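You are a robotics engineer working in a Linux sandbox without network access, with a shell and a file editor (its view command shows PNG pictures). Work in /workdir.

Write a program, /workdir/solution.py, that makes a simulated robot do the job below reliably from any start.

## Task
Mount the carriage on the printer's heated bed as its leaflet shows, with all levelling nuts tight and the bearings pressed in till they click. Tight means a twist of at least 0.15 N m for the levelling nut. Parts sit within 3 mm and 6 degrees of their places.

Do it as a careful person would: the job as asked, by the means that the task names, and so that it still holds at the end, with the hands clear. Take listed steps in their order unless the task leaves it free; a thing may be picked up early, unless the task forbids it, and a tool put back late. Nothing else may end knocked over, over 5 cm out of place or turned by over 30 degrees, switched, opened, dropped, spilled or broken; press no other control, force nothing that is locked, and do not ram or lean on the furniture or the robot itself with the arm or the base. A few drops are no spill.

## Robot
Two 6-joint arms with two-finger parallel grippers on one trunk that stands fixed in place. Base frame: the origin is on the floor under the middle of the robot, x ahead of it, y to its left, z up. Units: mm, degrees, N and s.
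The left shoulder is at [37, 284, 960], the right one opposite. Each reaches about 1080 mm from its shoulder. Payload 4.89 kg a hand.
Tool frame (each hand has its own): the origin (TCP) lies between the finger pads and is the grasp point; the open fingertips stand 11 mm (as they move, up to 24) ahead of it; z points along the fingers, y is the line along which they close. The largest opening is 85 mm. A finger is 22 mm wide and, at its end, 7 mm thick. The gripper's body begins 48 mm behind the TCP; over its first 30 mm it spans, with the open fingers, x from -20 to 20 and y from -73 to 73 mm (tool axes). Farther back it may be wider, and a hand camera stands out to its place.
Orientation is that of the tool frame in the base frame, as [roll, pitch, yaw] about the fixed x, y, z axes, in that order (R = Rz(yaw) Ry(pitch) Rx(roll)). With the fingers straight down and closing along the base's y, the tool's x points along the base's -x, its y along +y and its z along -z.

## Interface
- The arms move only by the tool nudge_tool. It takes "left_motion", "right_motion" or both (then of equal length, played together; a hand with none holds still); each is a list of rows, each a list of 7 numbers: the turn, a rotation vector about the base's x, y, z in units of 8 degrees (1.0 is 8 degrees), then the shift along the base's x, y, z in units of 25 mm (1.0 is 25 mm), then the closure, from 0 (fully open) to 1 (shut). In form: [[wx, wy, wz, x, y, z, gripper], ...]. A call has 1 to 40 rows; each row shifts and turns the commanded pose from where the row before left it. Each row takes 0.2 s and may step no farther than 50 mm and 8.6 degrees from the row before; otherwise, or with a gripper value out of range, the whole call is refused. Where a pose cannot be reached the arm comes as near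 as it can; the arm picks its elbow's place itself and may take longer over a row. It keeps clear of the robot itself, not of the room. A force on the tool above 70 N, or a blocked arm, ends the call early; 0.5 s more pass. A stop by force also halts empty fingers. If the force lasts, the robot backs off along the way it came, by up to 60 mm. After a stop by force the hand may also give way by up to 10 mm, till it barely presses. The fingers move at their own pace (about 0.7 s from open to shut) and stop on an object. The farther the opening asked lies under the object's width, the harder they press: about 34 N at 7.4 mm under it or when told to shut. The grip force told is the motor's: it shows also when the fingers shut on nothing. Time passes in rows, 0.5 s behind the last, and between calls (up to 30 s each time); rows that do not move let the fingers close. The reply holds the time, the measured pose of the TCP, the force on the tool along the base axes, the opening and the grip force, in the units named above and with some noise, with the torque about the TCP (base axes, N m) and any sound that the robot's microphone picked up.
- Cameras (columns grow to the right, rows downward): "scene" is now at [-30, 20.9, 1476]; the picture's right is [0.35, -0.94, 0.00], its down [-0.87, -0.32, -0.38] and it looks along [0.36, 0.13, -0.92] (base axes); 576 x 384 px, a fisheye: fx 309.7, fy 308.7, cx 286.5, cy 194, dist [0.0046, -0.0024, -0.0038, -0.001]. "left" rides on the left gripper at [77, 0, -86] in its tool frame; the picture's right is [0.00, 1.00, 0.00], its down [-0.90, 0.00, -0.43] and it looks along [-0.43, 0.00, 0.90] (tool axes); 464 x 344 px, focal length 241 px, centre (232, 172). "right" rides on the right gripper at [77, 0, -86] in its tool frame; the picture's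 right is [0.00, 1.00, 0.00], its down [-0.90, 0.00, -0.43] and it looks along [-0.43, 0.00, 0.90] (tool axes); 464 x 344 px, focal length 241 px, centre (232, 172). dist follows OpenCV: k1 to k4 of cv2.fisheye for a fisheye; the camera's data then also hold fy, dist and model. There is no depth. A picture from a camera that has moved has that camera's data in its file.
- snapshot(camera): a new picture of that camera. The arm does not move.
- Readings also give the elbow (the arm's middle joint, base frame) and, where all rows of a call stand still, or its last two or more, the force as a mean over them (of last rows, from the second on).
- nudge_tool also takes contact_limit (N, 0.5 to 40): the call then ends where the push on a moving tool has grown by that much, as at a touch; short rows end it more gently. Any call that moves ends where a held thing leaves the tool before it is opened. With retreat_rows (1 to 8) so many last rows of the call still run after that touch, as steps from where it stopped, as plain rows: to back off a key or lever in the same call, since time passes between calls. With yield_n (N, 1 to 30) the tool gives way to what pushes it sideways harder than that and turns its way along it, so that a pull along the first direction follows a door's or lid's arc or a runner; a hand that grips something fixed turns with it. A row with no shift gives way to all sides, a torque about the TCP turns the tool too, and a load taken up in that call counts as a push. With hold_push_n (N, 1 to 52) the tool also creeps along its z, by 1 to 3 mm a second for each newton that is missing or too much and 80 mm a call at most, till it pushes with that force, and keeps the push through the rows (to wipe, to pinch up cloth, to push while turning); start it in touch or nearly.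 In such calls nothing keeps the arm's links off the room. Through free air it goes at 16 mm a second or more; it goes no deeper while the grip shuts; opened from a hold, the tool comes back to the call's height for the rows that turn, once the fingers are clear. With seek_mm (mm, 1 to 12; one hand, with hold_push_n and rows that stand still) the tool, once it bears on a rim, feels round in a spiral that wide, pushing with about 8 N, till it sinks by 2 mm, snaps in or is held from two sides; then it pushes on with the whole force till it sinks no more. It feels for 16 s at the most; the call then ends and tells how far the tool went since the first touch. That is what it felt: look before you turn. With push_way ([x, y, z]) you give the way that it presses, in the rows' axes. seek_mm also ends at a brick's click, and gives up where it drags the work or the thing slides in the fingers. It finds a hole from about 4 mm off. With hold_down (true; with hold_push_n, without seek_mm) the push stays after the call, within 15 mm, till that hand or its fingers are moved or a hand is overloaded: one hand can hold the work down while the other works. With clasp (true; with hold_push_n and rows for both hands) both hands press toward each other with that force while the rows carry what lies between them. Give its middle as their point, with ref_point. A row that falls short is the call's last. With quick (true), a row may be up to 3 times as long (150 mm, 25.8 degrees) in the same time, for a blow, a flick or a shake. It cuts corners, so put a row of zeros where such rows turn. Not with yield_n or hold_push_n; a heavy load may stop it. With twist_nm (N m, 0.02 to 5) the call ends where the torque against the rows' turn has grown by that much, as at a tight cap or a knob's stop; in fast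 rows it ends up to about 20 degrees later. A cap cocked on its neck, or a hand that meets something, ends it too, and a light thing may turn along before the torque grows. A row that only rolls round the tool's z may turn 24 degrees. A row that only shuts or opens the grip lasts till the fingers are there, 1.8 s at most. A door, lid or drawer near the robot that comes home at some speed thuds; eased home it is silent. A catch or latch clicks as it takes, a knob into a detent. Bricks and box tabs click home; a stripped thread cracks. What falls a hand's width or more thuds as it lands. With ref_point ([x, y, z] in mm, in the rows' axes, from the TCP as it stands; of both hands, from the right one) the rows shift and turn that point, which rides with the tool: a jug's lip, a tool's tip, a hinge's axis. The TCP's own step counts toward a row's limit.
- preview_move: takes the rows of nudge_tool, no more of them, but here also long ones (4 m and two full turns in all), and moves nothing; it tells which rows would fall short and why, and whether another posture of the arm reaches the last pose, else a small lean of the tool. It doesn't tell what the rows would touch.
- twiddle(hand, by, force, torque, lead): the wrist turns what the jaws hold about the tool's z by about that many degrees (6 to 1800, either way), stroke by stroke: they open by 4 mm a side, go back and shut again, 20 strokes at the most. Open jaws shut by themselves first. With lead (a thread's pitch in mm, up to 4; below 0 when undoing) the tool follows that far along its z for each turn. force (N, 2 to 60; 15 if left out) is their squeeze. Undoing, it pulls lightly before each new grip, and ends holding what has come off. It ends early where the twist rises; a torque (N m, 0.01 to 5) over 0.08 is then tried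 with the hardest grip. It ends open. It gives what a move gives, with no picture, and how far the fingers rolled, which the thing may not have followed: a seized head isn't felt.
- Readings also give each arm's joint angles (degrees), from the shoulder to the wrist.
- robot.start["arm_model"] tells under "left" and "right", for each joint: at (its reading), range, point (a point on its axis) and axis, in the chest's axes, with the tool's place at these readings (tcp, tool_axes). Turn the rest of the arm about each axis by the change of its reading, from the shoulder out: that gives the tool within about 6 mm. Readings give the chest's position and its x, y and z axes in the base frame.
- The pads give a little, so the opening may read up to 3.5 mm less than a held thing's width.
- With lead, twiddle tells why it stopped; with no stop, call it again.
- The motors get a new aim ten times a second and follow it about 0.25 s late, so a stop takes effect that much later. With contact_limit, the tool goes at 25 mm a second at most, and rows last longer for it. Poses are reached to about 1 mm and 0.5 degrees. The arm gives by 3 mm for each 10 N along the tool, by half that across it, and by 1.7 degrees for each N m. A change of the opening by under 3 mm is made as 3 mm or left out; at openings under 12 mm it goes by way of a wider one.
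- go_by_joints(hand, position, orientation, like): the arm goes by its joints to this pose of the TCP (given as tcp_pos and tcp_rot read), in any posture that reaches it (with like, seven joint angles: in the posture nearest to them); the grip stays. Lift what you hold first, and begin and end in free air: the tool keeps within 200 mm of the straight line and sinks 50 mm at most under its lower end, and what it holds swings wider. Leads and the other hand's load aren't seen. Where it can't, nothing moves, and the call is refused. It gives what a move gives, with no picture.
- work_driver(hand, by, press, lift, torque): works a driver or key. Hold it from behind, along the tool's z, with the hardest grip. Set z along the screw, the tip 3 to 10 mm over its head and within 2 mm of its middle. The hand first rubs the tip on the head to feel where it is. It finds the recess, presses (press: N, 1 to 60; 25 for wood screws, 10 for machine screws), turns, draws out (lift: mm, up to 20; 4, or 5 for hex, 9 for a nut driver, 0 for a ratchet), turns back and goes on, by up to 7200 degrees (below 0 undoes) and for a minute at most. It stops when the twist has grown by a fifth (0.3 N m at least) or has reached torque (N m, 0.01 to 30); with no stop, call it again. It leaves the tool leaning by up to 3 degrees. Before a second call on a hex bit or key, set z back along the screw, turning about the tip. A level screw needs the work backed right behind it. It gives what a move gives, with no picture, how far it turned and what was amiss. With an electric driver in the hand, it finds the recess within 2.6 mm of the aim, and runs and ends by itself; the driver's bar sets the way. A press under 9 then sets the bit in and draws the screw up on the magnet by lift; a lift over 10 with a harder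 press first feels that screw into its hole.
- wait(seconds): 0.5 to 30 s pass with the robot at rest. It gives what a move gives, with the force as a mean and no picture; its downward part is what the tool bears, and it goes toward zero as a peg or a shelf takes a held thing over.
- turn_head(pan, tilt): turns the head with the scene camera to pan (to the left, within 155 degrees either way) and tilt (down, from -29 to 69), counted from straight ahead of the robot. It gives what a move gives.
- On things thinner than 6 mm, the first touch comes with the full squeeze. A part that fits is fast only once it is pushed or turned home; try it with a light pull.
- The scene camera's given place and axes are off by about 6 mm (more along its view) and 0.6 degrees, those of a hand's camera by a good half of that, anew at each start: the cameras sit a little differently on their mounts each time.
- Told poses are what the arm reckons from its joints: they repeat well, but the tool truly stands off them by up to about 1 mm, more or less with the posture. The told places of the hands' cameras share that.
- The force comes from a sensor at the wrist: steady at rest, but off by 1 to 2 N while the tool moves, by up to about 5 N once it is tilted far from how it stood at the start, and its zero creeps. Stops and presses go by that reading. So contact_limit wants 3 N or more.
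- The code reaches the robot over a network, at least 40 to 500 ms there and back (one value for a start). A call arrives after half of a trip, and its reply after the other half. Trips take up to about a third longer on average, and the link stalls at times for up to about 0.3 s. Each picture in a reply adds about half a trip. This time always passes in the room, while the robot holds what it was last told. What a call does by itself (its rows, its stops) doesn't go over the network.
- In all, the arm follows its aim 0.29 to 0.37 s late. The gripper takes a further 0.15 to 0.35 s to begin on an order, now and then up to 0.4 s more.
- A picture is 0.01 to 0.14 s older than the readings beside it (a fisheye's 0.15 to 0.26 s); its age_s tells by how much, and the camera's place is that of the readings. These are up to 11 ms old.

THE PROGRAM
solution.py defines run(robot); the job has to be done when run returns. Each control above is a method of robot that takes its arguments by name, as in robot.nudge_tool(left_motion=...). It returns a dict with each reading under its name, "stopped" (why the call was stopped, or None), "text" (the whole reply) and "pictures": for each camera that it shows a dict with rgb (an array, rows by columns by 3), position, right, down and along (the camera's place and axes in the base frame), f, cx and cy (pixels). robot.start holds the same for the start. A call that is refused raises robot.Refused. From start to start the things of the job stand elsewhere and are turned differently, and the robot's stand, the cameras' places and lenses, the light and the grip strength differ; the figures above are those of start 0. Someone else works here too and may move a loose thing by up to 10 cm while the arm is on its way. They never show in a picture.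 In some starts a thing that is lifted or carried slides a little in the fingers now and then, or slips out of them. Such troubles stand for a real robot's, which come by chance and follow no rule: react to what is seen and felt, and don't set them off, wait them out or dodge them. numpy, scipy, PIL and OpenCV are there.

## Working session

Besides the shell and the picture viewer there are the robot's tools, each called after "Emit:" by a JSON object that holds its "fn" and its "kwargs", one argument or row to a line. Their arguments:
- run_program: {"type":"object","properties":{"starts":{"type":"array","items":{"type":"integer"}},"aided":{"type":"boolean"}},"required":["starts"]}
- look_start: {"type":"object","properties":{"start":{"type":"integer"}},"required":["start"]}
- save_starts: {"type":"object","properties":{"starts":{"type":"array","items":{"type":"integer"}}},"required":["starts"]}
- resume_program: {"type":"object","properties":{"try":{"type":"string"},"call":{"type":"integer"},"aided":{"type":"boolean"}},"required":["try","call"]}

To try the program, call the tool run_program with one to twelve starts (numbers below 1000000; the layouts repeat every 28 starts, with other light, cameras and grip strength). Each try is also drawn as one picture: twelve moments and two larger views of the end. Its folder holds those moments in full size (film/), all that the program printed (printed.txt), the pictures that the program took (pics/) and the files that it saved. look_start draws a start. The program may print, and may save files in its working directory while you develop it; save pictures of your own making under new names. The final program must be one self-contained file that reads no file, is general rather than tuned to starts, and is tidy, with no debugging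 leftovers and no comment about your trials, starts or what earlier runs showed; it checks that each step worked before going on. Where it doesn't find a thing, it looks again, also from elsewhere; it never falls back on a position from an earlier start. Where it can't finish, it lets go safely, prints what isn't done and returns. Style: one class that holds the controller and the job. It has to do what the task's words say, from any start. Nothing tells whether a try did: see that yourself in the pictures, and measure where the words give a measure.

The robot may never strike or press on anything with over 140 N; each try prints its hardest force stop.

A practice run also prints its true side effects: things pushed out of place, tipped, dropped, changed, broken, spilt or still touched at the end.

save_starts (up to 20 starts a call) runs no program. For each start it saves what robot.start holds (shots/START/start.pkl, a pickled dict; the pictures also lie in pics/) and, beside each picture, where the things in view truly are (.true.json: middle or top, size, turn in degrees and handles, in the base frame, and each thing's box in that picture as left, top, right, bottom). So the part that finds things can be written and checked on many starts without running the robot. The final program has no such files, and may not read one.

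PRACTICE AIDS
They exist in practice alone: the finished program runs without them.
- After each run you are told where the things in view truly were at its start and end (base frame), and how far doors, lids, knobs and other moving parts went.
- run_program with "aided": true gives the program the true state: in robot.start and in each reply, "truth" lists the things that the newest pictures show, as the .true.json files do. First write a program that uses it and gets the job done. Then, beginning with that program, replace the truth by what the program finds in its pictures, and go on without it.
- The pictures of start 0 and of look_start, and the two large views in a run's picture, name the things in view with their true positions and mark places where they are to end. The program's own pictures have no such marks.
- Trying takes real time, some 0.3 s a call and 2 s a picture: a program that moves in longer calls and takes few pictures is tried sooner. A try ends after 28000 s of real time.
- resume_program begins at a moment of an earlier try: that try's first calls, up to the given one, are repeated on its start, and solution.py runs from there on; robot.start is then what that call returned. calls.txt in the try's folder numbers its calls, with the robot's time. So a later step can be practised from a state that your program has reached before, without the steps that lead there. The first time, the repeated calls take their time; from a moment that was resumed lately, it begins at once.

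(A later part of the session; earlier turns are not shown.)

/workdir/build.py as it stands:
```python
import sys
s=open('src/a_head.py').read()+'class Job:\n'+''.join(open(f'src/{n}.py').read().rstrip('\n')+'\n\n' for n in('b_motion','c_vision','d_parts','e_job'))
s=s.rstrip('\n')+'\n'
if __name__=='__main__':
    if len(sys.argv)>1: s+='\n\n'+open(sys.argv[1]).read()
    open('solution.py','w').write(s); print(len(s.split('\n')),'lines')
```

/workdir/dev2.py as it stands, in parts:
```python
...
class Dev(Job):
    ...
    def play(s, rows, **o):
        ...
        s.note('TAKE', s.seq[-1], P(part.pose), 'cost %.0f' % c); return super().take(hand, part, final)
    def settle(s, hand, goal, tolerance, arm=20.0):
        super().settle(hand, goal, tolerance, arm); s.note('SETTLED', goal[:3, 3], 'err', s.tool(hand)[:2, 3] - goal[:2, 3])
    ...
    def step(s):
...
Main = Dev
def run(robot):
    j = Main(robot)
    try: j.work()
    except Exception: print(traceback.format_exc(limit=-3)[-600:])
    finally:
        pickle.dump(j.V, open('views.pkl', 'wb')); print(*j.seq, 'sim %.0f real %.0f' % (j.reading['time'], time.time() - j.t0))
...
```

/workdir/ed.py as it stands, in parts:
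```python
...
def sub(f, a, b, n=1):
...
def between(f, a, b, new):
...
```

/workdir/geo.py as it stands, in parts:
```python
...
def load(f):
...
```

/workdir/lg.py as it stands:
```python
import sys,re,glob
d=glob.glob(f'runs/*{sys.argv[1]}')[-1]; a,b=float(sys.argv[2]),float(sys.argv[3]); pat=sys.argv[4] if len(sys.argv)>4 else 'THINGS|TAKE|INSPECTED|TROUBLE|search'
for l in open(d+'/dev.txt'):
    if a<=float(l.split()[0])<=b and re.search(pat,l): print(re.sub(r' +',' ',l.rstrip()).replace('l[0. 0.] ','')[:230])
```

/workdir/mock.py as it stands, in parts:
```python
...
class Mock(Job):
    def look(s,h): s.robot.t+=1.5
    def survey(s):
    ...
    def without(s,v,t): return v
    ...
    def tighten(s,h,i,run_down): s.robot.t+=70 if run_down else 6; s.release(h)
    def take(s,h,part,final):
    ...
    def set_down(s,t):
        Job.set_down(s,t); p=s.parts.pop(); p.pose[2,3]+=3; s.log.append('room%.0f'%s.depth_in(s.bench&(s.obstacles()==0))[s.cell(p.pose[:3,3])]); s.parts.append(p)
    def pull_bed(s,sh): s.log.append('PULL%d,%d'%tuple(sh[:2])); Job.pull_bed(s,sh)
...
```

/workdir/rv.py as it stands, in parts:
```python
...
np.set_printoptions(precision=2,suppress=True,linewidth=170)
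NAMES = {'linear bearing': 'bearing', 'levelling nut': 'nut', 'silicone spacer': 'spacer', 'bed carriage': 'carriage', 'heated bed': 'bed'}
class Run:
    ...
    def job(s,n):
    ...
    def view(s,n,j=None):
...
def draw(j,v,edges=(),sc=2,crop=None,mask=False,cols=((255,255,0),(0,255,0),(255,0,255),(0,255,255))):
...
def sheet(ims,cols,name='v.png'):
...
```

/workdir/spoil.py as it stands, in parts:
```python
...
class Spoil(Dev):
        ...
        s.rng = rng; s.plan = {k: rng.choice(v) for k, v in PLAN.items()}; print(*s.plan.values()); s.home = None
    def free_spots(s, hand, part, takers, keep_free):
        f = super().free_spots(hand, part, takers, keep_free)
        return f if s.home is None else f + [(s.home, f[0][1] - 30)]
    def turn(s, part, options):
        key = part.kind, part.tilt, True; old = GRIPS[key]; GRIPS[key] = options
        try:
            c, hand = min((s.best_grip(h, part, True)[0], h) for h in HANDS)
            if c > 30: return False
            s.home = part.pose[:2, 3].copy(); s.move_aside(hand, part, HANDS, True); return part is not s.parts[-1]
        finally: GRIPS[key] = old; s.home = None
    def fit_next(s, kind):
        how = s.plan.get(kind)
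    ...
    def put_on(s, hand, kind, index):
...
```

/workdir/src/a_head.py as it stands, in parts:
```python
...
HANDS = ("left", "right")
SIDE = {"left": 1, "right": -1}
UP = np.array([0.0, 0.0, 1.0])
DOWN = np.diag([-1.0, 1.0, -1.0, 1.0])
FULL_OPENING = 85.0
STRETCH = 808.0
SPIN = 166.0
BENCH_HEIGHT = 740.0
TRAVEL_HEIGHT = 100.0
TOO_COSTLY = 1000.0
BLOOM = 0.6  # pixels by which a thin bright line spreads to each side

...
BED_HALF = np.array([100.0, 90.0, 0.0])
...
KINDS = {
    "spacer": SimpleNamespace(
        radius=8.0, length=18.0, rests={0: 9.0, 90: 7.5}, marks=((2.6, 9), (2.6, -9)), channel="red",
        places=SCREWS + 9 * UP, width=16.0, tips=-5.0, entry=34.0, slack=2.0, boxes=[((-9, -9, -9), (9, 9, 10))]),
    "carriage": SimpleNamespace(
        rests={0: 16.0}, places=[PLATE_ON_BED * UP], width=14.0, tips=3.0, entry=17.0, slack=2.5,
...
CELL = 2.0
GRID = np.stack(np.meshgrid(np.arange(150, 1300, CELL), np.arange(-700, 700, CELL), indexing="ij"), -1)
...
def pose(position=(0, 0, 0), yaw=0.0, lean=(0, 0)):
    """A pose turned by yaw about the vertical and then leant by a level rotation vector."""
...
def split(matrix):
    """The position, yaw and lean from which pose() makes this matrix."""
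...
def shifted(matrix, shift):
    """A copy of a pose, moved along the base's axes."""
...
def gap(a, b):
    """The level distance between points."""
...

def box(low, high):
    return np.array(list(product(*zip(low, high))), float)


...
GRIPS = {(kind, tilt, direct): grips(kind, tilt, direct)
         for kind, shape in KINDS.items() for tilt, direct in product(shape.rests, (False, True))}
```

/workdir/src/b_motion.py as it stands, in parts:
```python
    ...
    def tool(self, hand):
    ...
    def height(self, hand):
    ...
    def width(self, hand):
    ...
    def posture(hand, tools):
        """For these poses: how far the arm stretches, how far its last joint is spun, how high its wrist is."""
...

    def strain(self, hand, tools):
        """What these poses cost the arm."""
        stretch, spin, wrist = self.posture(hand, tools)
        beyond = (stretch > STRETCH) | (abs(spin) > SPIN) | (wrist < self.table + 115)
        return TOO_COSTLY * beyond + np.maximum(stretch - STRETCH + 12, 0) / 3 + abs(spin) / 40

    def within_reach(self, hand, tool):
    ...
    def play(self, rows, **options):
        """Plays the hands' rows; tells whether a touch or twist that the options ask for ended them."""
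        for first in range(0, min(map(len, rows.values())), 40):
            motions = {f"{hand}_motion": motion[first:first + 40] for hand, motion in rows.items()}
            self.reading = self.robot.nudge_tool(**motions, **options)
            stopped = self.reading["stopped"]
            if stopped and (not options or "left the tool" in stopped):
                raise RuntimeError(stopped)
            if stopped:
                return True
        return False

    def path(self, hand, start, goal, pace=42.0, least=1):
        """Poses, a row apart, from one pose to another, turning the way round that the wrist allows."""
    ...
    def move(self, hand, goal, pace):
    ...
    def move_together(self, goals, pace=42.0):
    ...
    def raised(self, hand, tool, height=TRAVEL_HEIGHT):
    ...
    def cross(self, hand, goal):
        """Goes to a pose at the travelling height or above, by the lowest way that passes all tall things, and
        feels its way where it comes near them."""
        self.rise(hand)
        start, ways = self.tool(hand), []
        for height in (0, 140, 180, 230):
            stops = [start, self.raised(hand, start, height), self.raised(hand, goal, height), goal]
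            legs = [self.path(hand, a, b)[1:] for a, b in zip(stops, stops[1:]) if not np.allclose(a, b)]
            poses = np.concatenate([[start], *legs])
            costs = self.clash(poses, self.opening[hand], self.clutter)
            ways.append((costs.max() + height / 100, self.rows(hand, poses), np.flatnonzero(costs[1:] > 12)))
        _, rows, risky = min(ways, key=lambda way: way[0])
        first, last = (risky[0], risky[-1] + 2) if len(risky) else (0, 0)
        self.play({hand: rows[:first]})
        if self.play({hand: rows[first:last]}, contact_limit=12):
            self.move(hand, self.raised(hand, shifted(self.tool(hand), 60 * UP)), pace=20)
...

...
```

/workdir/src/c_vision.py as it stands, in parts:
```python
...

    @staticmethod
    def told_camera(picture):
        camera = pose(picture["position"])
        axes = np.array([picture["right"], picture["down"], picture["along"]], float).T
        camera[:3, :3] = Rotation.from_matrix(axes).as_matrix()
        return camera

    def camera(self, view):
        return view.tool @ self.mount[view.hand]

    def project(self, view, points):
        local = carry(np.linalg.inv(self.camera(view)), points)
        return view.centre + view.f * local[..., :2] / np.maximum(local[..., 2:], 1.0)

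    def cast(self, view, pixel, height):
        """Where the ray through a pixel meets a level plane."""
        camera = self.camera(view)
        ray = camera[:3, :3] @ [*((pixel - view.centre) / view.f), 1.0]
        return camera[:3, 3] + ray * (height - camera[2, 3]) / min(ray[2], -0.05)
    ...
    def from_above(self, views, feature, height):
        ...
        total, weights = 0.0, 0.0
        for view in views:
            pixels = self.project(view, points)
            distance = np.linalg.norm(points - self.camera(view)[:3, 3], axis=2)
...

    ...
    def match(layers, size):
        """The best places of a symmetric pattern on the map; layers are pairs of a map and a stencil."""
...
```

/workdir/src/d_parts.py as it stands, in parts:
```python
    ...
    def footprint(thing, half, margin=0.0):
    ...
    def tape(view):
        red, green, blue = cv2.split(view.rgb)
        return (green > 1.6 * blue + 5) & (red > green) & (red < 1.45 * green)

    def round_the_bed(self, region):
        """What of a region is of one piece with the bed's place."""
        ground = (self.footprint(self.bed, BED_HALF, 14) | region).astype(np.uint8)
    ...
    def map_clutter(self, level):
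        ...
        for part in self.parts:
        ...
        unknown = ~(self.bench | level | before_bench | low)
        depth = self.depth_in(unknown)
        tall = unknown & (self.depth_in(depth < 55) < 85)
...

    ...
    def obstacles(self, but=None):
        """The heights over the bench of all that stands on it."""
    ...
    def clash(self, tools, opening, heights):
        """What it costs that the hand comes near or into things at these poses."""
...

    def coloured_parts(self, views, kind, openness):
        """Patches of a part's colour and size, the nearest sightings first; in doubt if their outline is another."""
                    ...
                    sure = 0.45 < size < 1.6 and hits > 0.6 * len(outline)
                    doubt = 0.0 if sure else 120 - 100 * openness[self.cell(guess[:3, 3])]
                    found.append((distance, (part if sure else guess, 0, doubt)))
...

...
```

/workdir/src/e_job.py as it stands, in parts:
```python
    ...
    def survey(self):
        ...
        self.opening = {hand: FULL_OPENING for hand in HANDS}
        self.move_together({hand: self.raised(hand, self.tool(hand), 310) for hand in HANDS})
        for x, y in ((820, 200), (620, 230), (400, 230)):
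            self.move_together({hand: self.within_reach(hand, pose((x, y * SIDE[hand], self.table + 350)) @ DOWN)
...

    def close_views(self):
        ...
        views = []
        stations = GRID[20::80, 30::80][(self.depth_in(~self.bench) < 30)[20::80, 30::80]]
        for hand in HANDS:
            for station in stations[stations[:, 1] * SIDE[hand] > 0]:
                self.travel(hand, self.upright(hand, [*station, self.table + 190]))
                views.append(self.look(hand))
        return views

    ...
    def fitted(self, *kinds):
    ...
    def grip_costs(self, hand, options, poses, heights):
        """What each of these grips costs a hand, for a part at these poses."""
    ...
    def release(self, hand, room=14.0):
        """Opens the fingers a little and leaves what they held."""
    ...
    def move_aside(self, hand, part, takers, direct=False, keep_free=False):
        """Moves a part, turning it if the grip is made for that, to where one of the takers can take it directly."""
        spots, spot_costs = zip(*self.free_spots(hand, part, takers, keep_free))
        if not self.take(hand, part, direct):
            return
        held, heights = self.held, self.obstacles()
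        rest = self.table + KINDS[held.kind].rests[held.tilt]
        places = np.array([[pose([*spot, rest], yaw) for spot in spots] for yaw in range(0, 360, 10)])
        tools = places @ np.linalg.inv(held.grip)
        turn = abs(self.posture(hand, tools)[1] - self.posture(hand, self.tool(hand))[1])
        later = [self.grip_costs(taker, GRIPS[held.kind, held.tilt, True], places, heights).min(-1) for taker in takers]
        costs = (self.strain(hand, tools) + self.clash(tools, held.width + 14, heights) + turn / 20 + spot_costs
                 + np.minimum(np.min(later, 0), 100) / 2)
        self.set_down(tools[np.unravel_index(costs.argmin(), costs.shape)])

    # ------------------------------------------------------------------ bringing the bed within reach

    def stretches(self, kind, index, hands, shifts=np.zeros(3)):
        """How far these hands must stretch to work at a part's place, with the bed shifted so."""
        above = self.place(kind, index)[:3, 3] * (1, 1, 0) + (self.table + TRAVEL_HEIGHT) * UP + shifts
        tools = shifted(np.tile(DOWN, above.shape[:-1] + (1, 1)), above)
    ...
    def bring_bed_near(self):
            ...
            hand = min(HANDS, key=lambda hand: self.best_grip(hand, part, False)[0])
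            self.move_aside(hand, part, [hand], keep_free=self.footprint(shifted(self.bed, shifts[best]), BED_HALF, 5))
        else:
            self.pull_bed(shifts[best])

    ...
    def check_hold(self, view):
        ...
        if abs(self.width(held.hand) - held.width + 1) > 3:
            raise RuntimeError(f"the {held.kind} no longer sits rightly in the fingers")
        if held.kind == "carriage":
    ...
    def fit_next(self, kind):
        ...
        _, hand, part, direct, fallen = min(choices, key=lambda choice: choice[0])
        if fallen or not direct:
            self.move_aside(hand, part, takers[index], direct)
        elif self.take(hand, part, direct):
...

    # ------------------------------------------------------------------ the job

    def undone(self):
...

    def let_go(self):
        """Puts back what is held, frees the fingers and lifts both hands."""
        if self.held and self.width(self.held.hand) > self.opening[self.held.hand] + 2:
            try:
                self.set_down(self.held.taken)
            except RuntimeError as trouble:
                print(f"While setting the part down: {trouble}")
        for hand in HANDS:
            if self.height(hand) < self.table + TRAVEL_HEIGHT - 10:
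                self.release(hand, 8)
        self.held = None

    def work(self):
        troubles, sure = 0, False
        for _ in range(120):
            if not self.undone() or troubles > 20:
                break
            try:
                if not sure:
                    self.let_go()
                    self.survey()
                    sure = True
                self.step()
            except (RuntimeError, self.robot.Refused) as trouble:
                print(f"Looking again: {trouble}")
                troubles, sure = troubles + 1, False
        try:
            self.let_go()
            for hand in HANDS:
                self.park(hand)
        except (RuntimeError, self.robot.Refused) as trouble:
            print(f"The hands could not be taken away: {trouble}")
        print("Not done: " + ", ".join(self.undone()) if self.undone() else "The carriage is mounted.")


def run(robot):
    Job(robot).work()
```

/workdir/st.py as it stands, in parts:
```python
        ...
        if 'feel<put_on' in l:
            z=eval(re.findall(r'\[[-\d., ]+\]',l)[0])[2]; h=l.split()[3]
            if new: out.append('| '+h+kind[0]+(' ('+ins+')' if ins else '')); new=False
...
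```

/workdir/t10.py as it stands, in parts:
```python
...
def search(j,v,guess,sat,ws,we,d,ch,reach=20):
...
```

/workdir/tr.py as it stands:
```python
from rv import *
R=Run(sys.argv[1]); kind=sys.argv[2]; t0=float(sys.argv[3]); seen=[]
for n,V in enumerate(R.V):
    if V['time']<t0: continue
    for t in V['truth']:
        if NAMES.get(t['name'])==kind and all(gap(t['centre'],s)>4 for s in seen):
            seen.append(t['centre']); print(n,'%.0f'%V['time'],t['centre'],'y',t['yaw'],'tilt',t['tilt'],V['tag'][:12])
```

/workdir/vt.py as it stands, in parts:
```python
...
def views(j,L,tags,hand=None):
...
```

```bash
cd /workdir && python3 - <<'E'
from rv import *
R=Run('028_start105')
ims=[]
p=np.array([690,432,749.])
for n,V in enumerate(R.V[:40]):
    j=R.job(n); v=R.view(n); u=j.project(v,p)
    if 0<u[0]<464 and 0<u[1]<344 and len(ims)<4:
        im=draw(j,v,[p[None]],sc=1); cv2.putText(im,'%d %s'%(n,V['tag'][:20]),(3,14),0,.5,(255,255,0)); ims.append(im); print(n,V['tag'],u)
sheet(ims,2)
E
python3 lg.py 028_start109 185 300 '\. ' | cut -c1-220 | head -14; echo; python3 lg.py 028_start107 630 648 '\. ' | cut -c1-220 | head -20; python3 tr.py 028_start108 spacer 130 | tail -5
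```

```text
0 survey [386.5   17.06]
2 survey [340.04 143.96]
4 survey [321.62 237.08]
8 calibrate<survey [387.  304.3]
185 . settle<reach_for<take l 3 [544.9, -228.2, 796.9] [-179.6, 0.0, 134.8] w 30.1 F [0.5, -0.5, -0.1] T [0.08, 0.1, 0.0]
185 SETTLED [ 545.2 -228.3 796. ] err [-0.3 0.1]
188 . feel<reach_for<take l 9 {'contact_limit': 5} [545.2, -228.1, 768.1] [-179.6, 0.0, 134.8] w 30.1 F [0.7, 0.3, 0.3] T [-0.04, 0.11, 0.02]
190 . set_fingers<take<fit_next l 2 [545.2, -228.1, 768.1] [-179.6, 0.0, 134.8] w 13.9 F [0.6, 0.2, 0.5] T [-0.03, 0.1, 0.03]
192 . move<rise<put_on l 4 [545.5, -228.3, 839.2] [-179.6, 0.0, 134.8] w 13.9 F [0.2, -0.5, -0.4] T [0.08, 0.02, 0.0]
193 . move<put_on<fit_next l 5 [545.3, -228.3, 839.6] [-179.7, 34.9, 135.3] w 13.9 F [-1.2, -0.3, -0.7] T [0.0, -0.16, 0.11]
195 . set_fingers<release<put_on l 2 [545.3, -228.3, 839.5] [-179.7, 34.9, 135.3] w 27.9 F [-1.3, -0.2, -0.5] T [0.0, -0.17, 0.11] ['heard: thud, thud']
197 . move_together<survey l 5 [545.1, -227.9, 1049.2] [-179.6, 35.0, 135.3] w 85.2 F [-1.0, -0.7, -1.5] T [0.02, -0.2, 0.11]
197 . move_together<survey r 5 [379.4, -399.7, 1049.5] [179.8, 0.0, -179.8] w 85.2 F [-0.1, 0.0, -0.5] T [0.0, 0.01, 0.0]
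200 . move_together<survey l 13 [819.2, 199.6, 1089.9] [180.0, 0.0, 180.0] w 85.2 F [0.1, -0.3, 0.0] T [0.04, 0.02, 0.02]
200 . move_together<survey r 13 [819.0, -199.1, 1089.4] [180.0, 0.0, 179.7] w 85.2 F [-0.3, 0.2, -0.3] T [-0.03, -0.05, 0.0]
205 . move_together<survey l 5 [620.1, 230.1, 1088.5] [-179.9, 0.2, -180.0] w 85.2 F [0.8, -0.4, -0.8] T [0.06, 0.1, 0.0]
205 . move_together<survey r 5 [620.1, -230.1, 1088.4] [179.9, 0.2, -179.8] w 85.2 F [0.4, 0.1, -0.6] T [-0.01, 0.07, 0.0]
210 . move_together<survey l 6 [399.7, 230.5, 1089.2] [-180.0, 0.2, -180.0] w 85.2 F [1.1, -0.5, 0.1] T [0.07, 0.18, 0.0]

630 . cross<travel<set_down l 19 [594.0, -198.6, 838.8] [-179.9, -55.3, 49.9] w 33.7 F [5.7, -2.0, -1.2] T [0.34, 0.38, 0.69]
632 . move<set_down<move_aside l 3 [595.1, -197.6, 797.9] [179.7, -54.8, 50.3] w 33.7 F [5.0, -2.7, -1.7] T [0.44, 0.29, 0.68]
634 . feel<set_down<move_aside l 7 {'contact_limit': 4.0} [595.0, -197.5, 769.6] [179.8, -54.8, 50.2] w 33.7 F [5.3, -2.4, -1.0] T [0.35, 0.35, 0.68]
636 . feel<set_down<move_aside l 9 {'contact_limit': 4.0} [595.2, -197.7, 762.6] [179.7, -54.9, 50.2] w 33.7 F [5.8, -2.9, -0.6] T [0.46, 0.3, 0.75] stopped in row 9 (left hand): the force on the tool changed by as much 
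638 . set_fingers<release<set_down l 2 [595.2, -197.7, 762.6] [179.7, -54.9, 50.2] w 47.6 F [5.5, -2.3, -1.4] T [0.39, 0.33, 0.7]
640 . move<rise<release l 4 [594.4, -197.5, 839.9] [179.7, -54.8, 50.2] w 47.6 F [5.3, -2.5, -2.0] T [0.46, 0.27, 0.67]
642 . move_together<survey l 6 [594.6, -197.6, 950.6] [179.7, -54.8, 50.2] w 85.2 F [5.5, -2.2, -1.9] T [0.42, 0.28, 0.66]
642 . move_together<survey r 6 [379.5, -400.2, 1046.7] [179.8, -0.3, -179.9] w 84.8 F [-0.8, 0.4, -0.5] T [-0.04, -0.11, -0.01]
643 . move_together<survey l 24 [613.8, -164.0, 962.3] [167.2, -48.9, 66.8] w 85.2 F [4.8, -2.3, -1.1] T [0.36, 0.34, 0.58]
643 . move_together<survey r 24 [403.9, -388.8, 1048.8] [179.8, -0.4, -179.8] w 84.8 F [-0.8, -0.1, 0.4] T [0.02, -0.12, 0.0]
34 222 [872.0, 181.0, 821.0] y -103.0 tilt 1 aim<put_on<f
38 261 [739.0, 180.0, 821.0] y 78.0 tilt 0 aim<put_on<f
97 548 [863.0, 28.0, 754.0] y -79.0 tilt 0 pull_bed<bri
97 548 [863.0, 188.0, 754.0] y -103.0 tilt 0 pull_bed<bri
97 548 [731.0, 188.0, 754.0] y 78.0 tilt 0 pull_bed<bri
```

View /workdir/v.png

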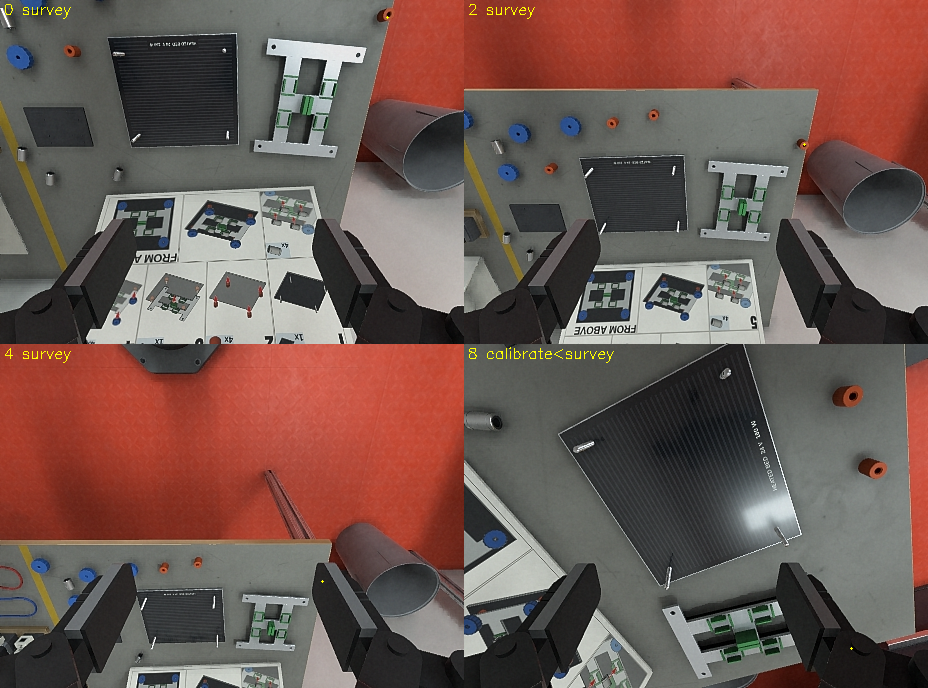

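```bash
cd /workdir && python3 lg.py 028_start109 212 262 '\. ' | cut -c1-260 | tail -22; grep -n "joint" runs/028_start109/calls.txt | head -3; head -c 600 runs/028_start109/calls.txt; python3 - <<'E'
from rv import *
R=Run('028_start108')
ns=[n for n,v in enumerate(R.V) if 134<v['time']<186]
print([(n,R.V[n]['hand'][0],R.V[n]['tool'][:3,3].round()) for n in ns])
sheet([draw(R.job(n),R.view(n),sc=1) for n in (ns[0],ns[2])]+[draw(Run('028_start107').job(n),Run('028_start107').view(n),sc=1) for n in (0,2)],2)
E
```

```text
232 . cross<travel<close_views l 4 [666.4, 467.6, 927.3] [175.9, 2.3, -164.5] w 85.2 F [-10.6, -39.4, -5.9] T [3.29, -0.62, -1.49]
233 . move_together<survey l 3 [660.6, 470.8, 1039.0] [177.9, 2.2, -162.6] w 85.2 F [-30.0, -30.3, -25.9] T [1.96, -1.46, -0.47]
233 . move_together<survey r 3 [379.5, -400.5, 1049.6] [-179.9, -0.2, 179.8] w 85.2 F [-0.1, 0.2, 0.1] T [-0.03, -0.01, 0.0]
236 . move_together<survey l 12 [714.7, 379.5, 1069.0] [-179.8, -0.9, -167.7] w 85.2 F [0.9, 0.2, 0.2] T [-0.01, 0.12, 0.0] stopped in row 6 (left hand): the arm was blocked; the commanded pose is now the measured one
236 . move_together<survey r 12 [530.0, -331.3, 1062.6] [-179.6, -0.6, 179.8] w 85.2 F [0.4, 0.5, -0.7] T [-0.07, 0.06, 0.01] stopped in row 6 (left hand): the arm was blocked; the commanded pose is now the measured one
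237 . move_together<survey l 1 [714.8, 379.6, 1068.9] [-179.8, -0.9, -167.7] w 85.2 F [0.3, -0.3, -0.1] T [0.03, 0.03, 0.01]
237 . move_together<survey r 1 [529.9, -331.3, 1062.6] [-179.6, -0.6, 179.8] w 85.2 F [0.6, 0.5, -0.4] T [-0.07, 0.09, 0.01]
240 . move_together<survey l 8 [819.9, 200.3, 1090.2] [179.9, -0.1, -180.0] w 85.2 F [0.4, 0.2, 0.4] T [-0.03, 0.09, -0.01]
240 . move_together<survey r 8 [819.8, -200.3, 1092.5] [-179.7, 0.0, 179.8] w 85.2 F [-0.1, -0.2, -0.5] T [0.04, -0.01, 0.0]
245 . move_together<survey l 5 [620.8, 230.1, 1088.2] [-180.0, 0.0, -180.0] w 85.2 F [0.1, -0.5, 0.7] T [0.07, 0.02, 0.03]
245 . move_together<survey r 5 [621.1, -229.9, 1087.2] [179.7, 0.0, 179.8] w 85.2 F [-0.3, 0.3, 0.3] T [-0.05, -0.03, 0.0]
250 . move_together<survey l 6 [399.0, 230.6, 1089.7] [-180.0, 0.1, -180.0] w 85.2 F [0.1, -0.2, 0.7] T [0.04, 0.03, 0.01]
250 . move_together<survey r 6 [399.1, -229.6, 1089.1] [-179.9, 0.0, -179.7] w 85.2 F [0.1, 0.0, 0.1] T [0.0, 0.05, 0.02]
252 THINGS bed [624.9 -68.1 744.4] y135.0 c[468 130] s[432 -65] s[410 -71] n[ 634 -281] n[ 806 -290] n[830 -30] n[ 947 -132] b[ 724 -270] b[742 38] b[ 762 -448] b[ 900 -222]
252 . cross<park<travel r 0 [399.8, -229.5, 1088.8] [-179.9, -0.1, -179.7] w 85.2 F [-0.1, 0.3, -0.1] T [-0.04, -0.01, 0.02]
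252 . cross<park<travel r 0 {'contact_limit': 12} [399.8, -229.5, 1088.8] [-179.9, -0.1, -179.7] w 85.2 F [-0.1, 0.3, -0.1] T [-0.04, -0.01, 0.02]
259 . cross<park<travel r 5 [379.4, -400.2, 1039.7] [179.9, 0.0, 179.8] w 85.2 F [-0.4, 0.1, -0.2] T [-0.01, -0.04, 0.01]
259 . cross<travel<close_views l 0 [399.7, 230.5, 1089.6] [-180.0, 0.0, -180.0] w 85.2 F [0.1, -0.3, 0.5] T [0.05, 0.03, 0.01]
259 . cross<travel<close_views l 0 {'contact_limit': 12} [399.7, 230.5, 1089.6] [-180.0, 0.0, -180.0] w 85.2 F [0.1, -0.3, 0.5] T [0.05, 0.03, 0.01]
261 . cross<travel<close_views l 6 [510.1, 319.8, 929.4] [-179.9, 0.0, -175.6] w 85.2 F [0.2, 0.0, -0.2] T [0.01, 0.07, 0.0]
262 . cross<travel<close_views l 0 [510.0, 319.8, 929.3] [180.0, 0.1, -175.6] w 85.2 F [0.0, 0.2, -0.1] T [-0.01, 0.04, 0.0]
262 . cross<travel<close_views l 0 {'contact_limit': 12} [510.0, 319.8, 929.3] [180.0, 0.1, -175.6] w 85.2 F [0.0, 0.2, -0.1] T [-0.01, 0.04, 0.0]
1 1.1 s nudge_tool
2 4.5 s nudge_tool
3 5.6 s wait
4 5.8 s snapshot
5 7.0 s wait
6 7.1 s snapshot
7 8.9 s nudge_tool
8 10.1 s wait
9 10.2 s snapshot
10 11.4 s wait
11 11.6 s snapshot
12 14.5 s nudge_tool
13 15.6 s wait
14 15.8 s snapshot
15 17.0 s wait
16 17.1 s snapshot
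17 19.7 s nudge_tool
18 23.1 s nudge_tool
19 26.5 s nudge_tool
20 28.9 s nudge_tool
21 30.6 s nudge_tool
22 33.6 s nudge_tool
23 38.0 s nudge_tool
24 39.2 s wait
25 39.3 s snapshot
26 42.2 s nudge_tool
27 43.3 s wait
28 43.5 s snapshot
29 46.5 s nudge_tool
30 47.7 s wait
31 47.8 s snapshot
32 51.3 s nudge_tool
33 54.5 s nudge_[(18, 'l', array([ 820.,  200., 1091.])), (19, 'r', array([ 820., -200., 1090.])), (20, 'l', array([ 620.,  230., 1090.])), (21, 'r', array([ 620., -230., 1090.])), (22, 'l', array([ 400.,  230., 1090.])), (23, 'r', array([ 400., -229., 1090.])), (24, 'l', array([670., 160., 930.])), (25, 'l', array([670., 320., 930.])), (26, 'l', array([830., 160., 931.])), (27, 'l', array([916., 181., 930.])), (28, 'r', array([ 670., -160.,  930.])), (29, 'r', array([ 829., -160.,  930.])), (30, 'r', array([ 917., -180.,  930.])), (31, 'r', array([ 923., -214.,  930.]))]
```

View /workdir/v.png

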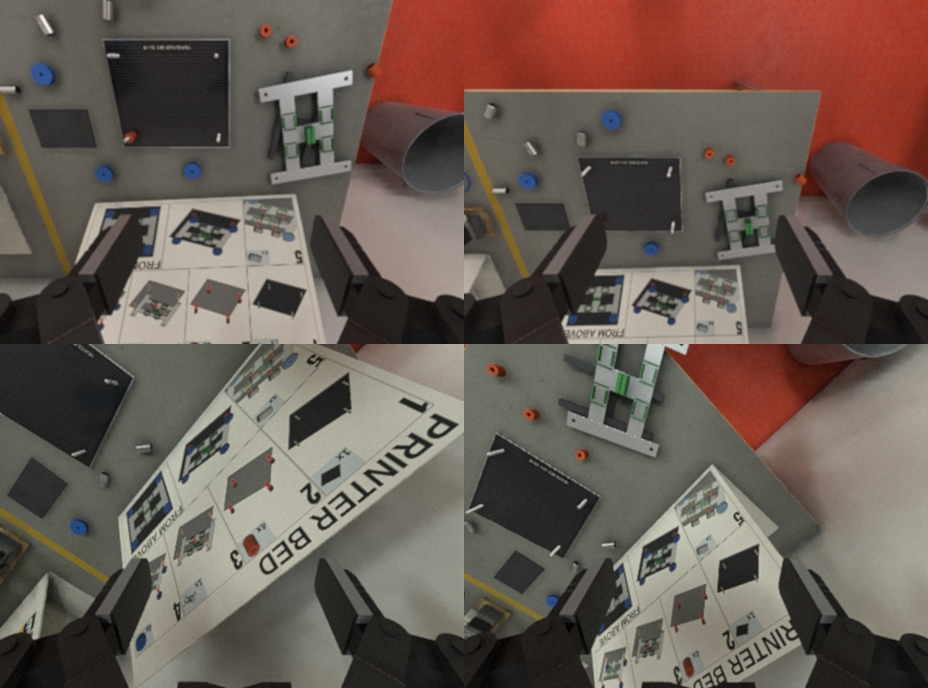

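```bash
cd /workdir && cat > t41.py <<'E'
from rv import *
import re
for d in sorted(glob.glob('runs/02[4-9]_*')+glob.glob('runs/0[3-9]*')):
    if not os.path.exists(d+'/dev.txt'): continue
    L=open(d+'/dev.txt').read().split('\n'); kind=None; R=None; prev=None
    for k,l in enumerate(L):
        m=re.match(r'\d+ TAKE .(.)',l)
        if m: kind={'s':'spacer','n':'nut','b':'bearing','c':'carriage'}[m[1]]
        if 'left the tool' in l and ' . ' in l:
            R=R or Run(d); t=float(l.split()[0]); p=np.array(eval(re.search(r'\[[-\d., ]+\]',l)[0]))
            before=[T for v in R.V if v['time']<t-3 for T in v['truth'] if NAMES.get(T['name'])==kind][-60:]
            after=[T for v in R.V if t<v['time']<t+25 for T in v['truth'] if NAMES.get(T['name'])==kind]
            new=[T for T in after if all(np.linalg.norm(np.subtract(T['centre'],B['centre']))>2 for B in before)]
            seen={tuple(T['centre']):T['tilt'] for T in new}
            print(d[5:],t,kind,p,l.split()[2],[(c,tl,round(float(gap(c,p)))) for c,tl in seen.items() if gap(c,p)<400][:3])
        if 'slid in' in l or 'no longer' in l: print(d[5:],l)
E
python3 t41.py
```

```text
026_start84 503 TROUBLE the nut slid in the fingers
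026_start84 1048.0 bearing [719.8 -71.6 838.9] cross<travel<aim [((693.0, -110.0, 748.0), 3, 47)]
026_start88 293 TROUBLE the spacer slid in the fingers
026_start92 176 TROUBLE the spacer slid in the fingers
026_start93 307.0 spacer [675.4 186.1 839. ] move<rise<cross [((689.0, 175.0, 747.0), 90, 18)]
026_start93 736 TROUBLE the spacer slid in the fingers
026_start93 741.0 spacer [651.1 193.2 803.2] move<set_down<let_go [((661.0, 235.0, 747.0), 90, 43)]
026_start93 1315 TROUBLE the spacer slid in the fingers
026_start93 1388 TROUBLE the spacer slid in the fingers
026_start95 610.0 nut [773.6 -40.8 835.1] move<rise<cross [((738.0, -12.0, 747.0), 180, 46)]
026_start95 659 TROUBLE the nut slid in the fingers
026_start95 718 TROUBLE the nut slid in the fingers
026_start95 777 TROUBLE the nut slid in the fingers
026_start95 836 TROUBLE the nut slid in the fingers
026_start95 895 TROUBLE the nut slid in the fingers
026_start95 954 TROUBLE the nut slid in the fingers
026_start95 1014 TROUBLE the nut slid in the fingers
026_start95 1074 TROUBLE the nut slid in the fingers
026_start95 1133 TROUBLE the nut slid in the fingers
027_start103 533.0 nut [ 762.3 -248.1  839. ] cross<travel<set_down [((803.0, -341.0, 747.0), 0, 101)]
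027_start103 583.0 nut [ 681.2 -245.5  838.2] cross<travel<set_down [((659.0, -272.0, 747.0), 0, 35)]
027_start103 1323.0 bearing [ 638.9 -142.6  832. ] move<rise<cross []
027_start96 322.0 spacer [721.5  87.6 839.7] cross<travel<aim [((614.0, 221.0, 747.0), 90, 171)]
027_start96 1898.0 bearing [ 766.9 -167.1  803.4] move<set_down<move_aside [((769.0, -166.0, 748.0), 1, 2)]
028_start104 798 TROUBLE the nut slid in the fingers
028_start104 2148.0 bearing [ 809.  -261.1  838.6] move<rise<cross [((776.0, -64.0, 775.0), 145, 200), ((808.0, -259.0, 752.0), 0, 2)]
```

```bash
cd /workdir && cp -r src src_028 && cat ed.py && cat > e1.py <<'E'
from ed import *
sub(A,'''TRAVEL_HEIGHT = 100.0
''','''TRAVEL_HEIGHT = 100.0
WORK_RADIUS = 320.0  # farther from the bed, a wall may pass for the bench
''')
sub(B,'''    def strain(self, hand, tools):
        """What these poses cost the arm."""
        stretch, spin, wrist = self.posture(hand, tools)
        beyond = (stretch > STRETCH) | (abs(spin) > SPIN) | (wrist < self.table + 115)
        return TOO_COSTLY * beyond + np.maximum(stretch - STRETCH + 12, 0) / 3 + abs(spin) / 40
''','''    def home(self, hand):
        return pose((380, 400 * SIDE[hand], self.table + 300)) @ DOWN

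    def strain(self, hand, tools):
        """What these poses cost the arm, which has to pass the other hand's parking place, too."""
        stretch, spin, wrist = self.posture(hand, tools)
        beyond = (stretch > STRETCH) | (abs(spin) > SPIN) | (wrist < self.table + 115)
        apart = gap(tools[..., :3, 3] - 290 * tools[..., :3, 2], self.home(OTHER[hand])[:3, 3])
        return (TOO_COSTLY * beyond + np.maximum(stretch - STRETCH + 12, 0) / 3 + abs(spin) / 40
                + np.maximum(250 - apart, 0))
''')
sub(A,'''SIDE = {"left": 1, "right": -1}
''','''SIDE = {"left": 1, "right": -1}
OTHER = {"left": "right", "right": "left"}
''')
between(B,'''            ways.append((costs.max()''','''    def settle(''','''            ways.append((costs.max() + height / 100, poses, np.flatnonzero(costs[1:] > 12)))
        _, poses, risky = min(ways, key=lambda way: way[0])
        rows = self.rows(hand, poses)
        first, last = (risky[0], risky[-1] + 2) if len(risky) else (0, 0)
        self.play({hand: rows[:first]})
        if self.play({hand: rows[first:last]}, contact_limit=12):
            self.move(hand, self.raised(hand, shifted(self.tool(hand), 60 * UP)), pace=20)
            raise RuntimeError(f"the {hand} hand met something on its way")
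        self.play({hand: rows[last:]})
        if np.linalg.norm(self.tool(hand)[:3, 3] - goal[:3, 3]) > 8:
            self.play({hand: self.rows(hand, poses[::-1])})
            raise RuntimeError(f"the {hand} hand fell short of its goal")

    def park(self, hand):
        if gap(self.tool(hand)[:3, 3], self.home(hand)[:3, 3]) > 20:
            self.cross(hand, self.home(hand))

    def travel(self, hand, goal):
        """Goes to over the goal, with the other hand out of the way."""
        self.park(OTHER[hand])
        self.cross(hand, self.raised(hand, goal))

''')
sub(C,'''    @staticmethod
    def sample(''','''    @staticmethod
    def coloured(view, kind):
        """The pixels that have the colour of a spacer or of a nut."""
        red, green, blue = cv2.split(view.rgb)
        if kind == "spacer":
            return (red > 1.55 * green + 5) & (red > 1.8 * blue)
        return (blue > 1.55 * red + 5) & (blue > 1.2 * green)

    def without_floor(self, view):
        """A copy of a view in which areas of a part's colour are masked if they are far too wide for it."""
        clear = view.clear
        for kind in ("spacer", "nut"):
            radius = KINDS[kind].width * view.f / (self.camera(view)[2, 3] - self.table)
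            clear = clear * (depth_in(depth_in(self.coloured(view, kind), 1) < radius, 1) > radius + 1.5)
        return SimpleNamespace(**{**vars(view), "clear": clear})

    @staticmethod
    def sample(''')
sub(A,'''def box(low, high):''','''def depth_in(region, step=CELL):
    """How far each cell lies inside a region."""
    return np.minimum(cv2.distanceTransform(region.astype(np.uint8), cv2.DIST_L2, 5), 1e4) * step


def box(low, high):''')
sub(D,'''    @staticmethod
    def depth_in(region):
        return cv2.distanceTransform(region.astype(np.uint8), cv2.DIST_L2, 5) * CELL

''','')
sub(D,'''            red, green, blue = cv2.split(view.rgb)
            orange = (red > 1.55 * green + 5) & (red > 1.8 * blue)
            mask = orange if kind == "spacer" else (blue > 1.55 * red + 5) & (blue > 1.2 * green)
            mask &= self.without(view, self.fitted(kind)).clear > 0
''','''            mask = self.coloured(view, kind) & (self.without(view, self.fitted(kind)).clear > 0)
''')
sub(D,'def coloured_parts(self, views, kind, openness):','def coloured_parts(self, views, kind, support):')
sub(D,'120 - 100 * openness[','120 - 100 * support[')
sub(D,'''        for view in views:
            mask = self.coloured''','''        for view in map(self.without_floor, views):
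            mask = self.coloured''')
sub(E,'''            views.append(self.look(hand))
        if part.kind == "carriage":''','''            views.append(self.without_floor(self.look(hand)))
        if part.kind == "carriage":''')
sub(E,'''        stations = GRID[20::80, 30::80][(self.depth_in(~self.bench) < 30)[20::80, 30::80]]
''','''        allowed = (depth_in(~self.bench) < 30) & (gap(GRID, self.bed[:3, 3]) < WORK_RADIUS)
        stations = GRID[20::80, 30::80][allowed[20::80, 30::80]]
''')
sub(E,'''        self.move_together({hand: self.raised(hand, self.tool(hand), 310) for hand in HANDS})
''','')
between(E,'''    def free_spots(''','''    # ------------------------------------------------------------------ bringing the bed''','''    def free_spots(self, takers, keep_free):
        """Some free places on the bench for the held part that one of the takers reaches too, with their costs."""
        room = depth_in(self.bench & (self.obstacles() == 0) & ~np.asarray(keep_free))
        allowed = (room > 15) & (gap(GRID, self.bed[:3, 3]) < WORK_RADIUS)
        spots, room = (layer[::3, ::3][allowed[::3, ::3]] for layer in (GRID, room))
        tools = shifted(np.tile(DOWN, (len(spots), 1, 1)), np.c_[spots, np.full(len(spots), self.table + 60)])
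        stretches = {hand: self.posture(hand, tools)[0] for hand in HANDS}
        stretch = np.maximum(stretches[self.held.hand], np.min([stretches[hand] for hand in takers], 0))
        costs = (gap(spots, self.held.taken[:3, 3]) / 40 - np.minimum(room, 45)
                 + 2 * np.maximum(stretch - STRETCH + 20, 0))
        found, left = [], stretch < STRETCH - 5
        while left.any() and len(found) < 12:
            best = np.flatnonzero(left)[costs[left].argmin()]
            found.append((spots[best], costs[best]))
            left &= gap(spots, spots[best]) > 40
        return found

    def put_aside(self, takers, keep_free=False):
        """Sets the held part down, turning it if the grip is made for that, where one of the takers can take it
        directly. The carriage, or a part for which there is no room, goes back to where it was."""
        held, heights = self.held, self.obstacles()
        found = self.free_spots(takers, keep_free)
        if held.kind == "carriage" or not found:
            self.set_down(held.taken)
            return
        spots, spot_costs = zip(*found)
        rest = self.table + KINDS[held.kind].rests[held.tilt]
        places = np.array([[pose([*spot, rest], yaw) for spot in spots] for yaw in range(0, 360, 10)])
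        tools = places @ np.linalg.inv(held.grip)
        turn = abs(self.posture(held.hand, tools)[1] - self.posture(held.hand, self.tool(held.hand))[1])
        later = [self.grip_costs(hand, GRIPS[held.kind, held.tilt, True], places, heights).min(-1) for hand in takers]
        costs = (self.strain(held.hand, tools) + self.clash(tools, held.width + 14, heights) + turn / 20 + spot_costs
                 + np.minimum(np.min(later, 0), 100) / 2)
        self.set_down(tools[np.unravel_index(costs.argmin(), costs.shape)])

''')
sub(E,'''            self.move_aside(hand, part, [hand], keep_free=self.footprint(shifted(self.bed, shifts[best]), BED_HALF, 5))
''','''            if self.take(hand, part, direct=False):
                self.put_aside([hand], keep_free=self.footprint(shifted(self.bed, shifts[best]), BED_HALF, 5))
''')
between(E,'''        if fallen or not direct:
            self.move_aside''','''    # ------------------------------------------------------------------ the job''','''        if not self.take(hand, part, direct):
            return
        if fallen or not direct:
            self.put_aside(takers[index])
            return
        self.put_on(hand, kind, index)
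        self.empty[kind].remove(index)
        if kind == "nut":
            self.held = None
            self.unchecked_nuts.append(index)
            self.tighten(hand, index, run_down=True)
        else:
            self.release(hand, 8 if kind == "bearing" else 14)
        if kind in ("spacer", "carriage"):
            self.unconfirmed = (hand, kind, index)

''')
between(E,'''    def let_go(self):''','''def run(robot):''','''    def let_go(self):
        """Sets down what is held, frees the fingers and parks both hands."""
        if self.held and self.width(self.held.hand) > self.opening[self.held.hand] + 2:
            try:
                self.put_aside([self.held.hand])
            except RuntimeError as trouble:
                print(f"While setting the part down: {trouble}")
        for hand in HANDS:
            if self.height(hand) < self.table + TRAVEL_HEIGHT - 10:
                self.release(hand, 8)
        self.held = None
        for hand in sorted(HANDS, key=self.height):
            self.park(hand)

    def work(self):
        troubles, sure = 0, False
        for _ in range(120):
            if not self.undone() or troubles > 20:
                break
            try:
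                if not sure:
                    self.let_go()
                    self.survey()
                    sure = True
                self.step()
            except (RuntimeError, self.robot.Refused) as trouble:
                print(f"Looking again: {trouble}")
                troubles, sure = troubles + 1, False
        try:
            self.let_go()
        except (RuntimeError, self.robot.Refused) as trouble:
            print(f"The hands could not be taken away: {trouble}")
        print("Not done: " + ", ".join(self.undone()) if self.undone() else "The carriage is mounted.")


''')
E
python3 e1.py && sed -i 's/self\.depth_in(/depth_in(/g' src/*.py && sed -i 's/s\.depth_in(/depth_in(/' mock.py && python3 build.py && grep -n "move_aside" src/*.py; python3 - <<'E'
import pickle,glob,numpy as np
z=[]
for f in sorted(glob.glob('/workdir/shots/*/start.pkl')):
    s=pickle.load(open(f,'rb')); z.append(s['left_tcp_pos']+s['right_tcp_pos'])
z=np.array(z); print(len(z),z.min(0),z.max(0))
E
```

```text
A='src/a_head.py'; B='src/b_motion.py'; C='src/c_vision.py'; D='src/d_parts.py'; E='src/e_job.py'
def sub(f, a, b, n=1):
    s=open(f).read(); assert s.count(a)==n,(f,a,s.count(a)); open(f,'w').write(s.replace(a,b))
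def between(f, a, b, new):
    s=open(f).read(); i=s.index(a); j=s.index(b,i+1) if b else len(s); open(f,'w').write(s[:i]+new+s[j:])
1432 lines
28 [ 528.8   85.   976.6  493.8 -463.2  975. ] [ 735.6  336.5 1082.1  673.8 -200.2 1081.1]
```

```bash
cd /workdir && cat t40.py; python3 - <<'E'
import re
s=open('spoil.py').read()
s=s.replace('''    def free_spots(s, hand, part, takers, keep_free):
        f = super().free_spots(hand, part, takers, keep_free)''','''    def free_spots(s, takers, keep_free):
        f = super().free_spots(takers, keep_free)''')
s=s.replace("s.home = part.pose[:2, 3].copy(); s.move_aside(hand, part, HANDS, True); return part is not s.parts[-1]","s.home = part.pose[:2, 3].copy()\n            if not s.take(hand, part, True): return False\n            s.put_aside(HANDS); return True")
open('spoil.py','w').write(s)
E
```

```text
from rv import *
import re
for name in sys.argv[1:]:
    R=Run(name); k=0; V=R.V
    while k<len(V):
        if not V[k]['tag'].startswith('survey'): k+=1; continue
        e=k+6
        while e<len(V) and V[e]['tag'].startswith(('close','calib')): e+=1
        if e>=len(V): break
        j=R.job(e); j.misses=[]; out=[]
        j.parts=[]; T=[t for v in V[k:e] for t in v['truth'] if t['name'] in NAMES]
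        first=[n for n in range(k,e) if not V[n]['tag'].startswith('close')]
        j.find_things([R.view(n,j) for n in first])
        if any(map(j.too_few,KINDS)): out.append('CLOSE'); j.find_things([R.view(n,j) for n in range(k,e)])
        for p in j.parts:
            d=min([gap(t['centre'],p.pose[:3,3]) for t in T if NAMES[t['name']]==p.kind]+[999])
            if d>8 or p.doubt or p.tilt!=RIGHT_TILT[p.kind]: out.append('%s%s%s?%.0f'%(p.kind[0],'^' if p.tilt!=RIGHT_TILT[p.kind] else '','=' if d<=8 else p.pose[:2,3].astype(int),p.doubt))
        miss={kd:len(j.empty[kd])-sum(p.kind==kd and min([gap(t['centre'],p.pose[:3,3]) for t in T if NAMES[t['name']]==kd]+[999])<12 for p in j.parts) for kd in KINDS}
        print(name[-3:],k,*out,*['MISSING %s %d'%(a,b) for a,b in miss.items() if b],flush=True)
        k=e
        if sum(1 for n in range(k) if V[n]['tag'].startswith('survey'))>=6*5: break
```

```bash
cd /workdir && (timeout 560 python3 t40.py 028_start105 028_start108 027_start101 028_start109 > m1.txt 2>&1 & timeout 560 python3 t40.py 028_start104 028_start107 028_start128 028_start111 > m2.txt 2>&1; wait; cat m1.txt m2.txt)
```

```text
105 0 CLOSE s=?50 s[597 -37]?71 s[593 299]?74 s[814 445]?76 s[591 369]?77 s[911 450]?79 s[594 426]?85 s[795 455]?91 s[602 451]?98 s[960 486]?120 s[ 669 -233]?120 s[556 371]?120
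105 27 CLOSE s=?40 s=?50 s[813 445]?75 s[591 372]?77 s[906 450]?79 s[597 449]?99 s[959 487]?120 s[554 370]?120 s[557 235]?120
105 54 CLOSE s=?50 s[814 445]?75 s[591 365]?77 s[908 450]?79 s[604 453]?98 s[959 486]?120 s[558 373]?120 s[548 213]?120
105 69 CLOSE s=?51 s[814 445]?75 s[591 371]?77 s[601 451]?98 s[959 485]?120 s[559 372]?120
105 84 CLOSE s=?51 s[813 444]?73 s[591 373]?77 s[910 451]?82 s[604 454]?98 s[959 486]?120 s[557 372]?120 s[551 211]?120
108 0
108 18 CLOSE s[591 379]?77 s[712 448]?79 s=?83 s[610 458]?99 s[817 444]?120 s[552 203]?120
108 40 CLOSE s[715 449]?82 s=?83 s[612 459]?100 s[816 445]?120 s[544 187]?120
108 54 CLOSE s[715 448]?80 s[613 460]?99 s[815 444]?120 s[549 200]?120 MISSING spacer 1
108 68 CLOSE s[712 448]?79 s[608 457]?100 s[816 445]?120 s[554 213]?120 MISSING spacer 1
101 0
101 18 CLOSE s[637 394]?74 s[759 392]?84 s[914 397]?96 s[910 436]?120 s[849 388]?120 s[827 418]?120 MISSING spacer 1
101 45 CLOSE s[633 393]?72 s[758 392]?82 s[914 397]?96 s[571 323]?114 s[914 440]?120 s[842 406]?120 s[849 389]?120 s[826 416]?120 s[533 146]?120 MISSING spacer 1
101 64 CLOSE s[634 393]?73 s[589 294]?79 s[758 392]?83 s[913 396]?95 s[570 322]?116 s[909 435]?120 s[849 389]?120 s[824 417]?120 MISSING spacer 1
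101 83 CLOSE s[635 393]?72 s[757 392]?82 s[913 397]?96 s[571 321]?113 s[910 437]?120 s[849 389]?120 s[826 416]?120 MISSING spacer 1
109 0
109 18
109 26 CLOSE s[308 -55]?101 s[314 120]?105 s[ 294 -110]?120 MISSING spacer 1
109 35 CLOSE s[311 -57]?98 s[314 121]?107 MISSING spacer 1
109 44 CLOSE s[308 -58]?104 s[315 121]?105 s[338 130]?107 s[ 294 -110]?120 MISSING spacer 1
104 0 CLOSE b=?23 b[1076   46]?126 b[1122  122]?153
104 24 CLOSE b=?27
104 50 CLOSE b=?48 b[1080 -254]?116
104 93 CLOSE b=?31
104 117 CLOSE b[1298  140]?26 b=?51
107 0 b[656 256]?0
107 18 CLOSE s=?20 s[ 458 -109]?73 s[648 364]?79 s[372  97]?88 s[482 203]?98 s[356 -44]?117 s[ 886 -401]?120 s[ 735 -429]?120
107 58 CLOSE n=?34 n[ 610 -201]?51 n[1084  104]?120 b=?4 b=?48 b[642 376]?160
107 71 CLOSE n=?32 n[ 610 -200]?48 n[1013   90]?120
107 112 b[656 254]?0 b^=?0
128 0
128 28
128 55 n[841  38]?0
128 73 n[840  36]?0
128 93 n[840  32]?0
111 0
111 14
111 26 CLOSE s=?20 s[910 448]?85 s[606 453]?96 s[571 370]?111 s[956 486]?120 s[546 185]?120
111 66
111 86
```

```bash
cd /workdir && cat > t42.py <<'E'
from rv import *
ims=[]
for name,ns,p in (('028_start105',(0,2,12,13,14,15),(690,432)),('028_start108',(18,20,24,25,26,54),(790,440))):
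    R=Run(name)
    T=[t['centre'] for n in ns for t in R.V[n]['truth'] if 'spacer' in t['name'] and t['centre'][1]>400]; print(T[:2])
    for n in ns:
        j=R.job(n+12); v=j.without_floor(R.view(n,j)); P=np.array([*p,748.]); u=j.project(v,P)
        if not(0<u[0]<464 and 0<u[1]<344): continue
        h=40; u=np.clip(u.astype(int),h,(464-h,344-h)); crop=(u[0]-h,u[1]-h,u[0]+h,u[1]+h)
        a=draw(j,v,sc=3,crop=crop); m=j.coloured(v,'spacer'); v.raw=np.dstack([m*255,m*v.clear*255,v.clear*90]).astype(np.uint8); b=draw(j,v,sc=3,crop=crop)
        cv2.putText(a,'%s:%d'%(name[-3:],n),(3,14),0,.5,(255,255,0)); ims+=[a,b]
sheet(ims,4)
E
python3 t42.py
```

```text
[[690.0, 432.0, 749.0], [690.0, 432.0, 749.0]]
[[760.0, 436.0, 747.0], [760.0, 436.0, 747.0]]
```

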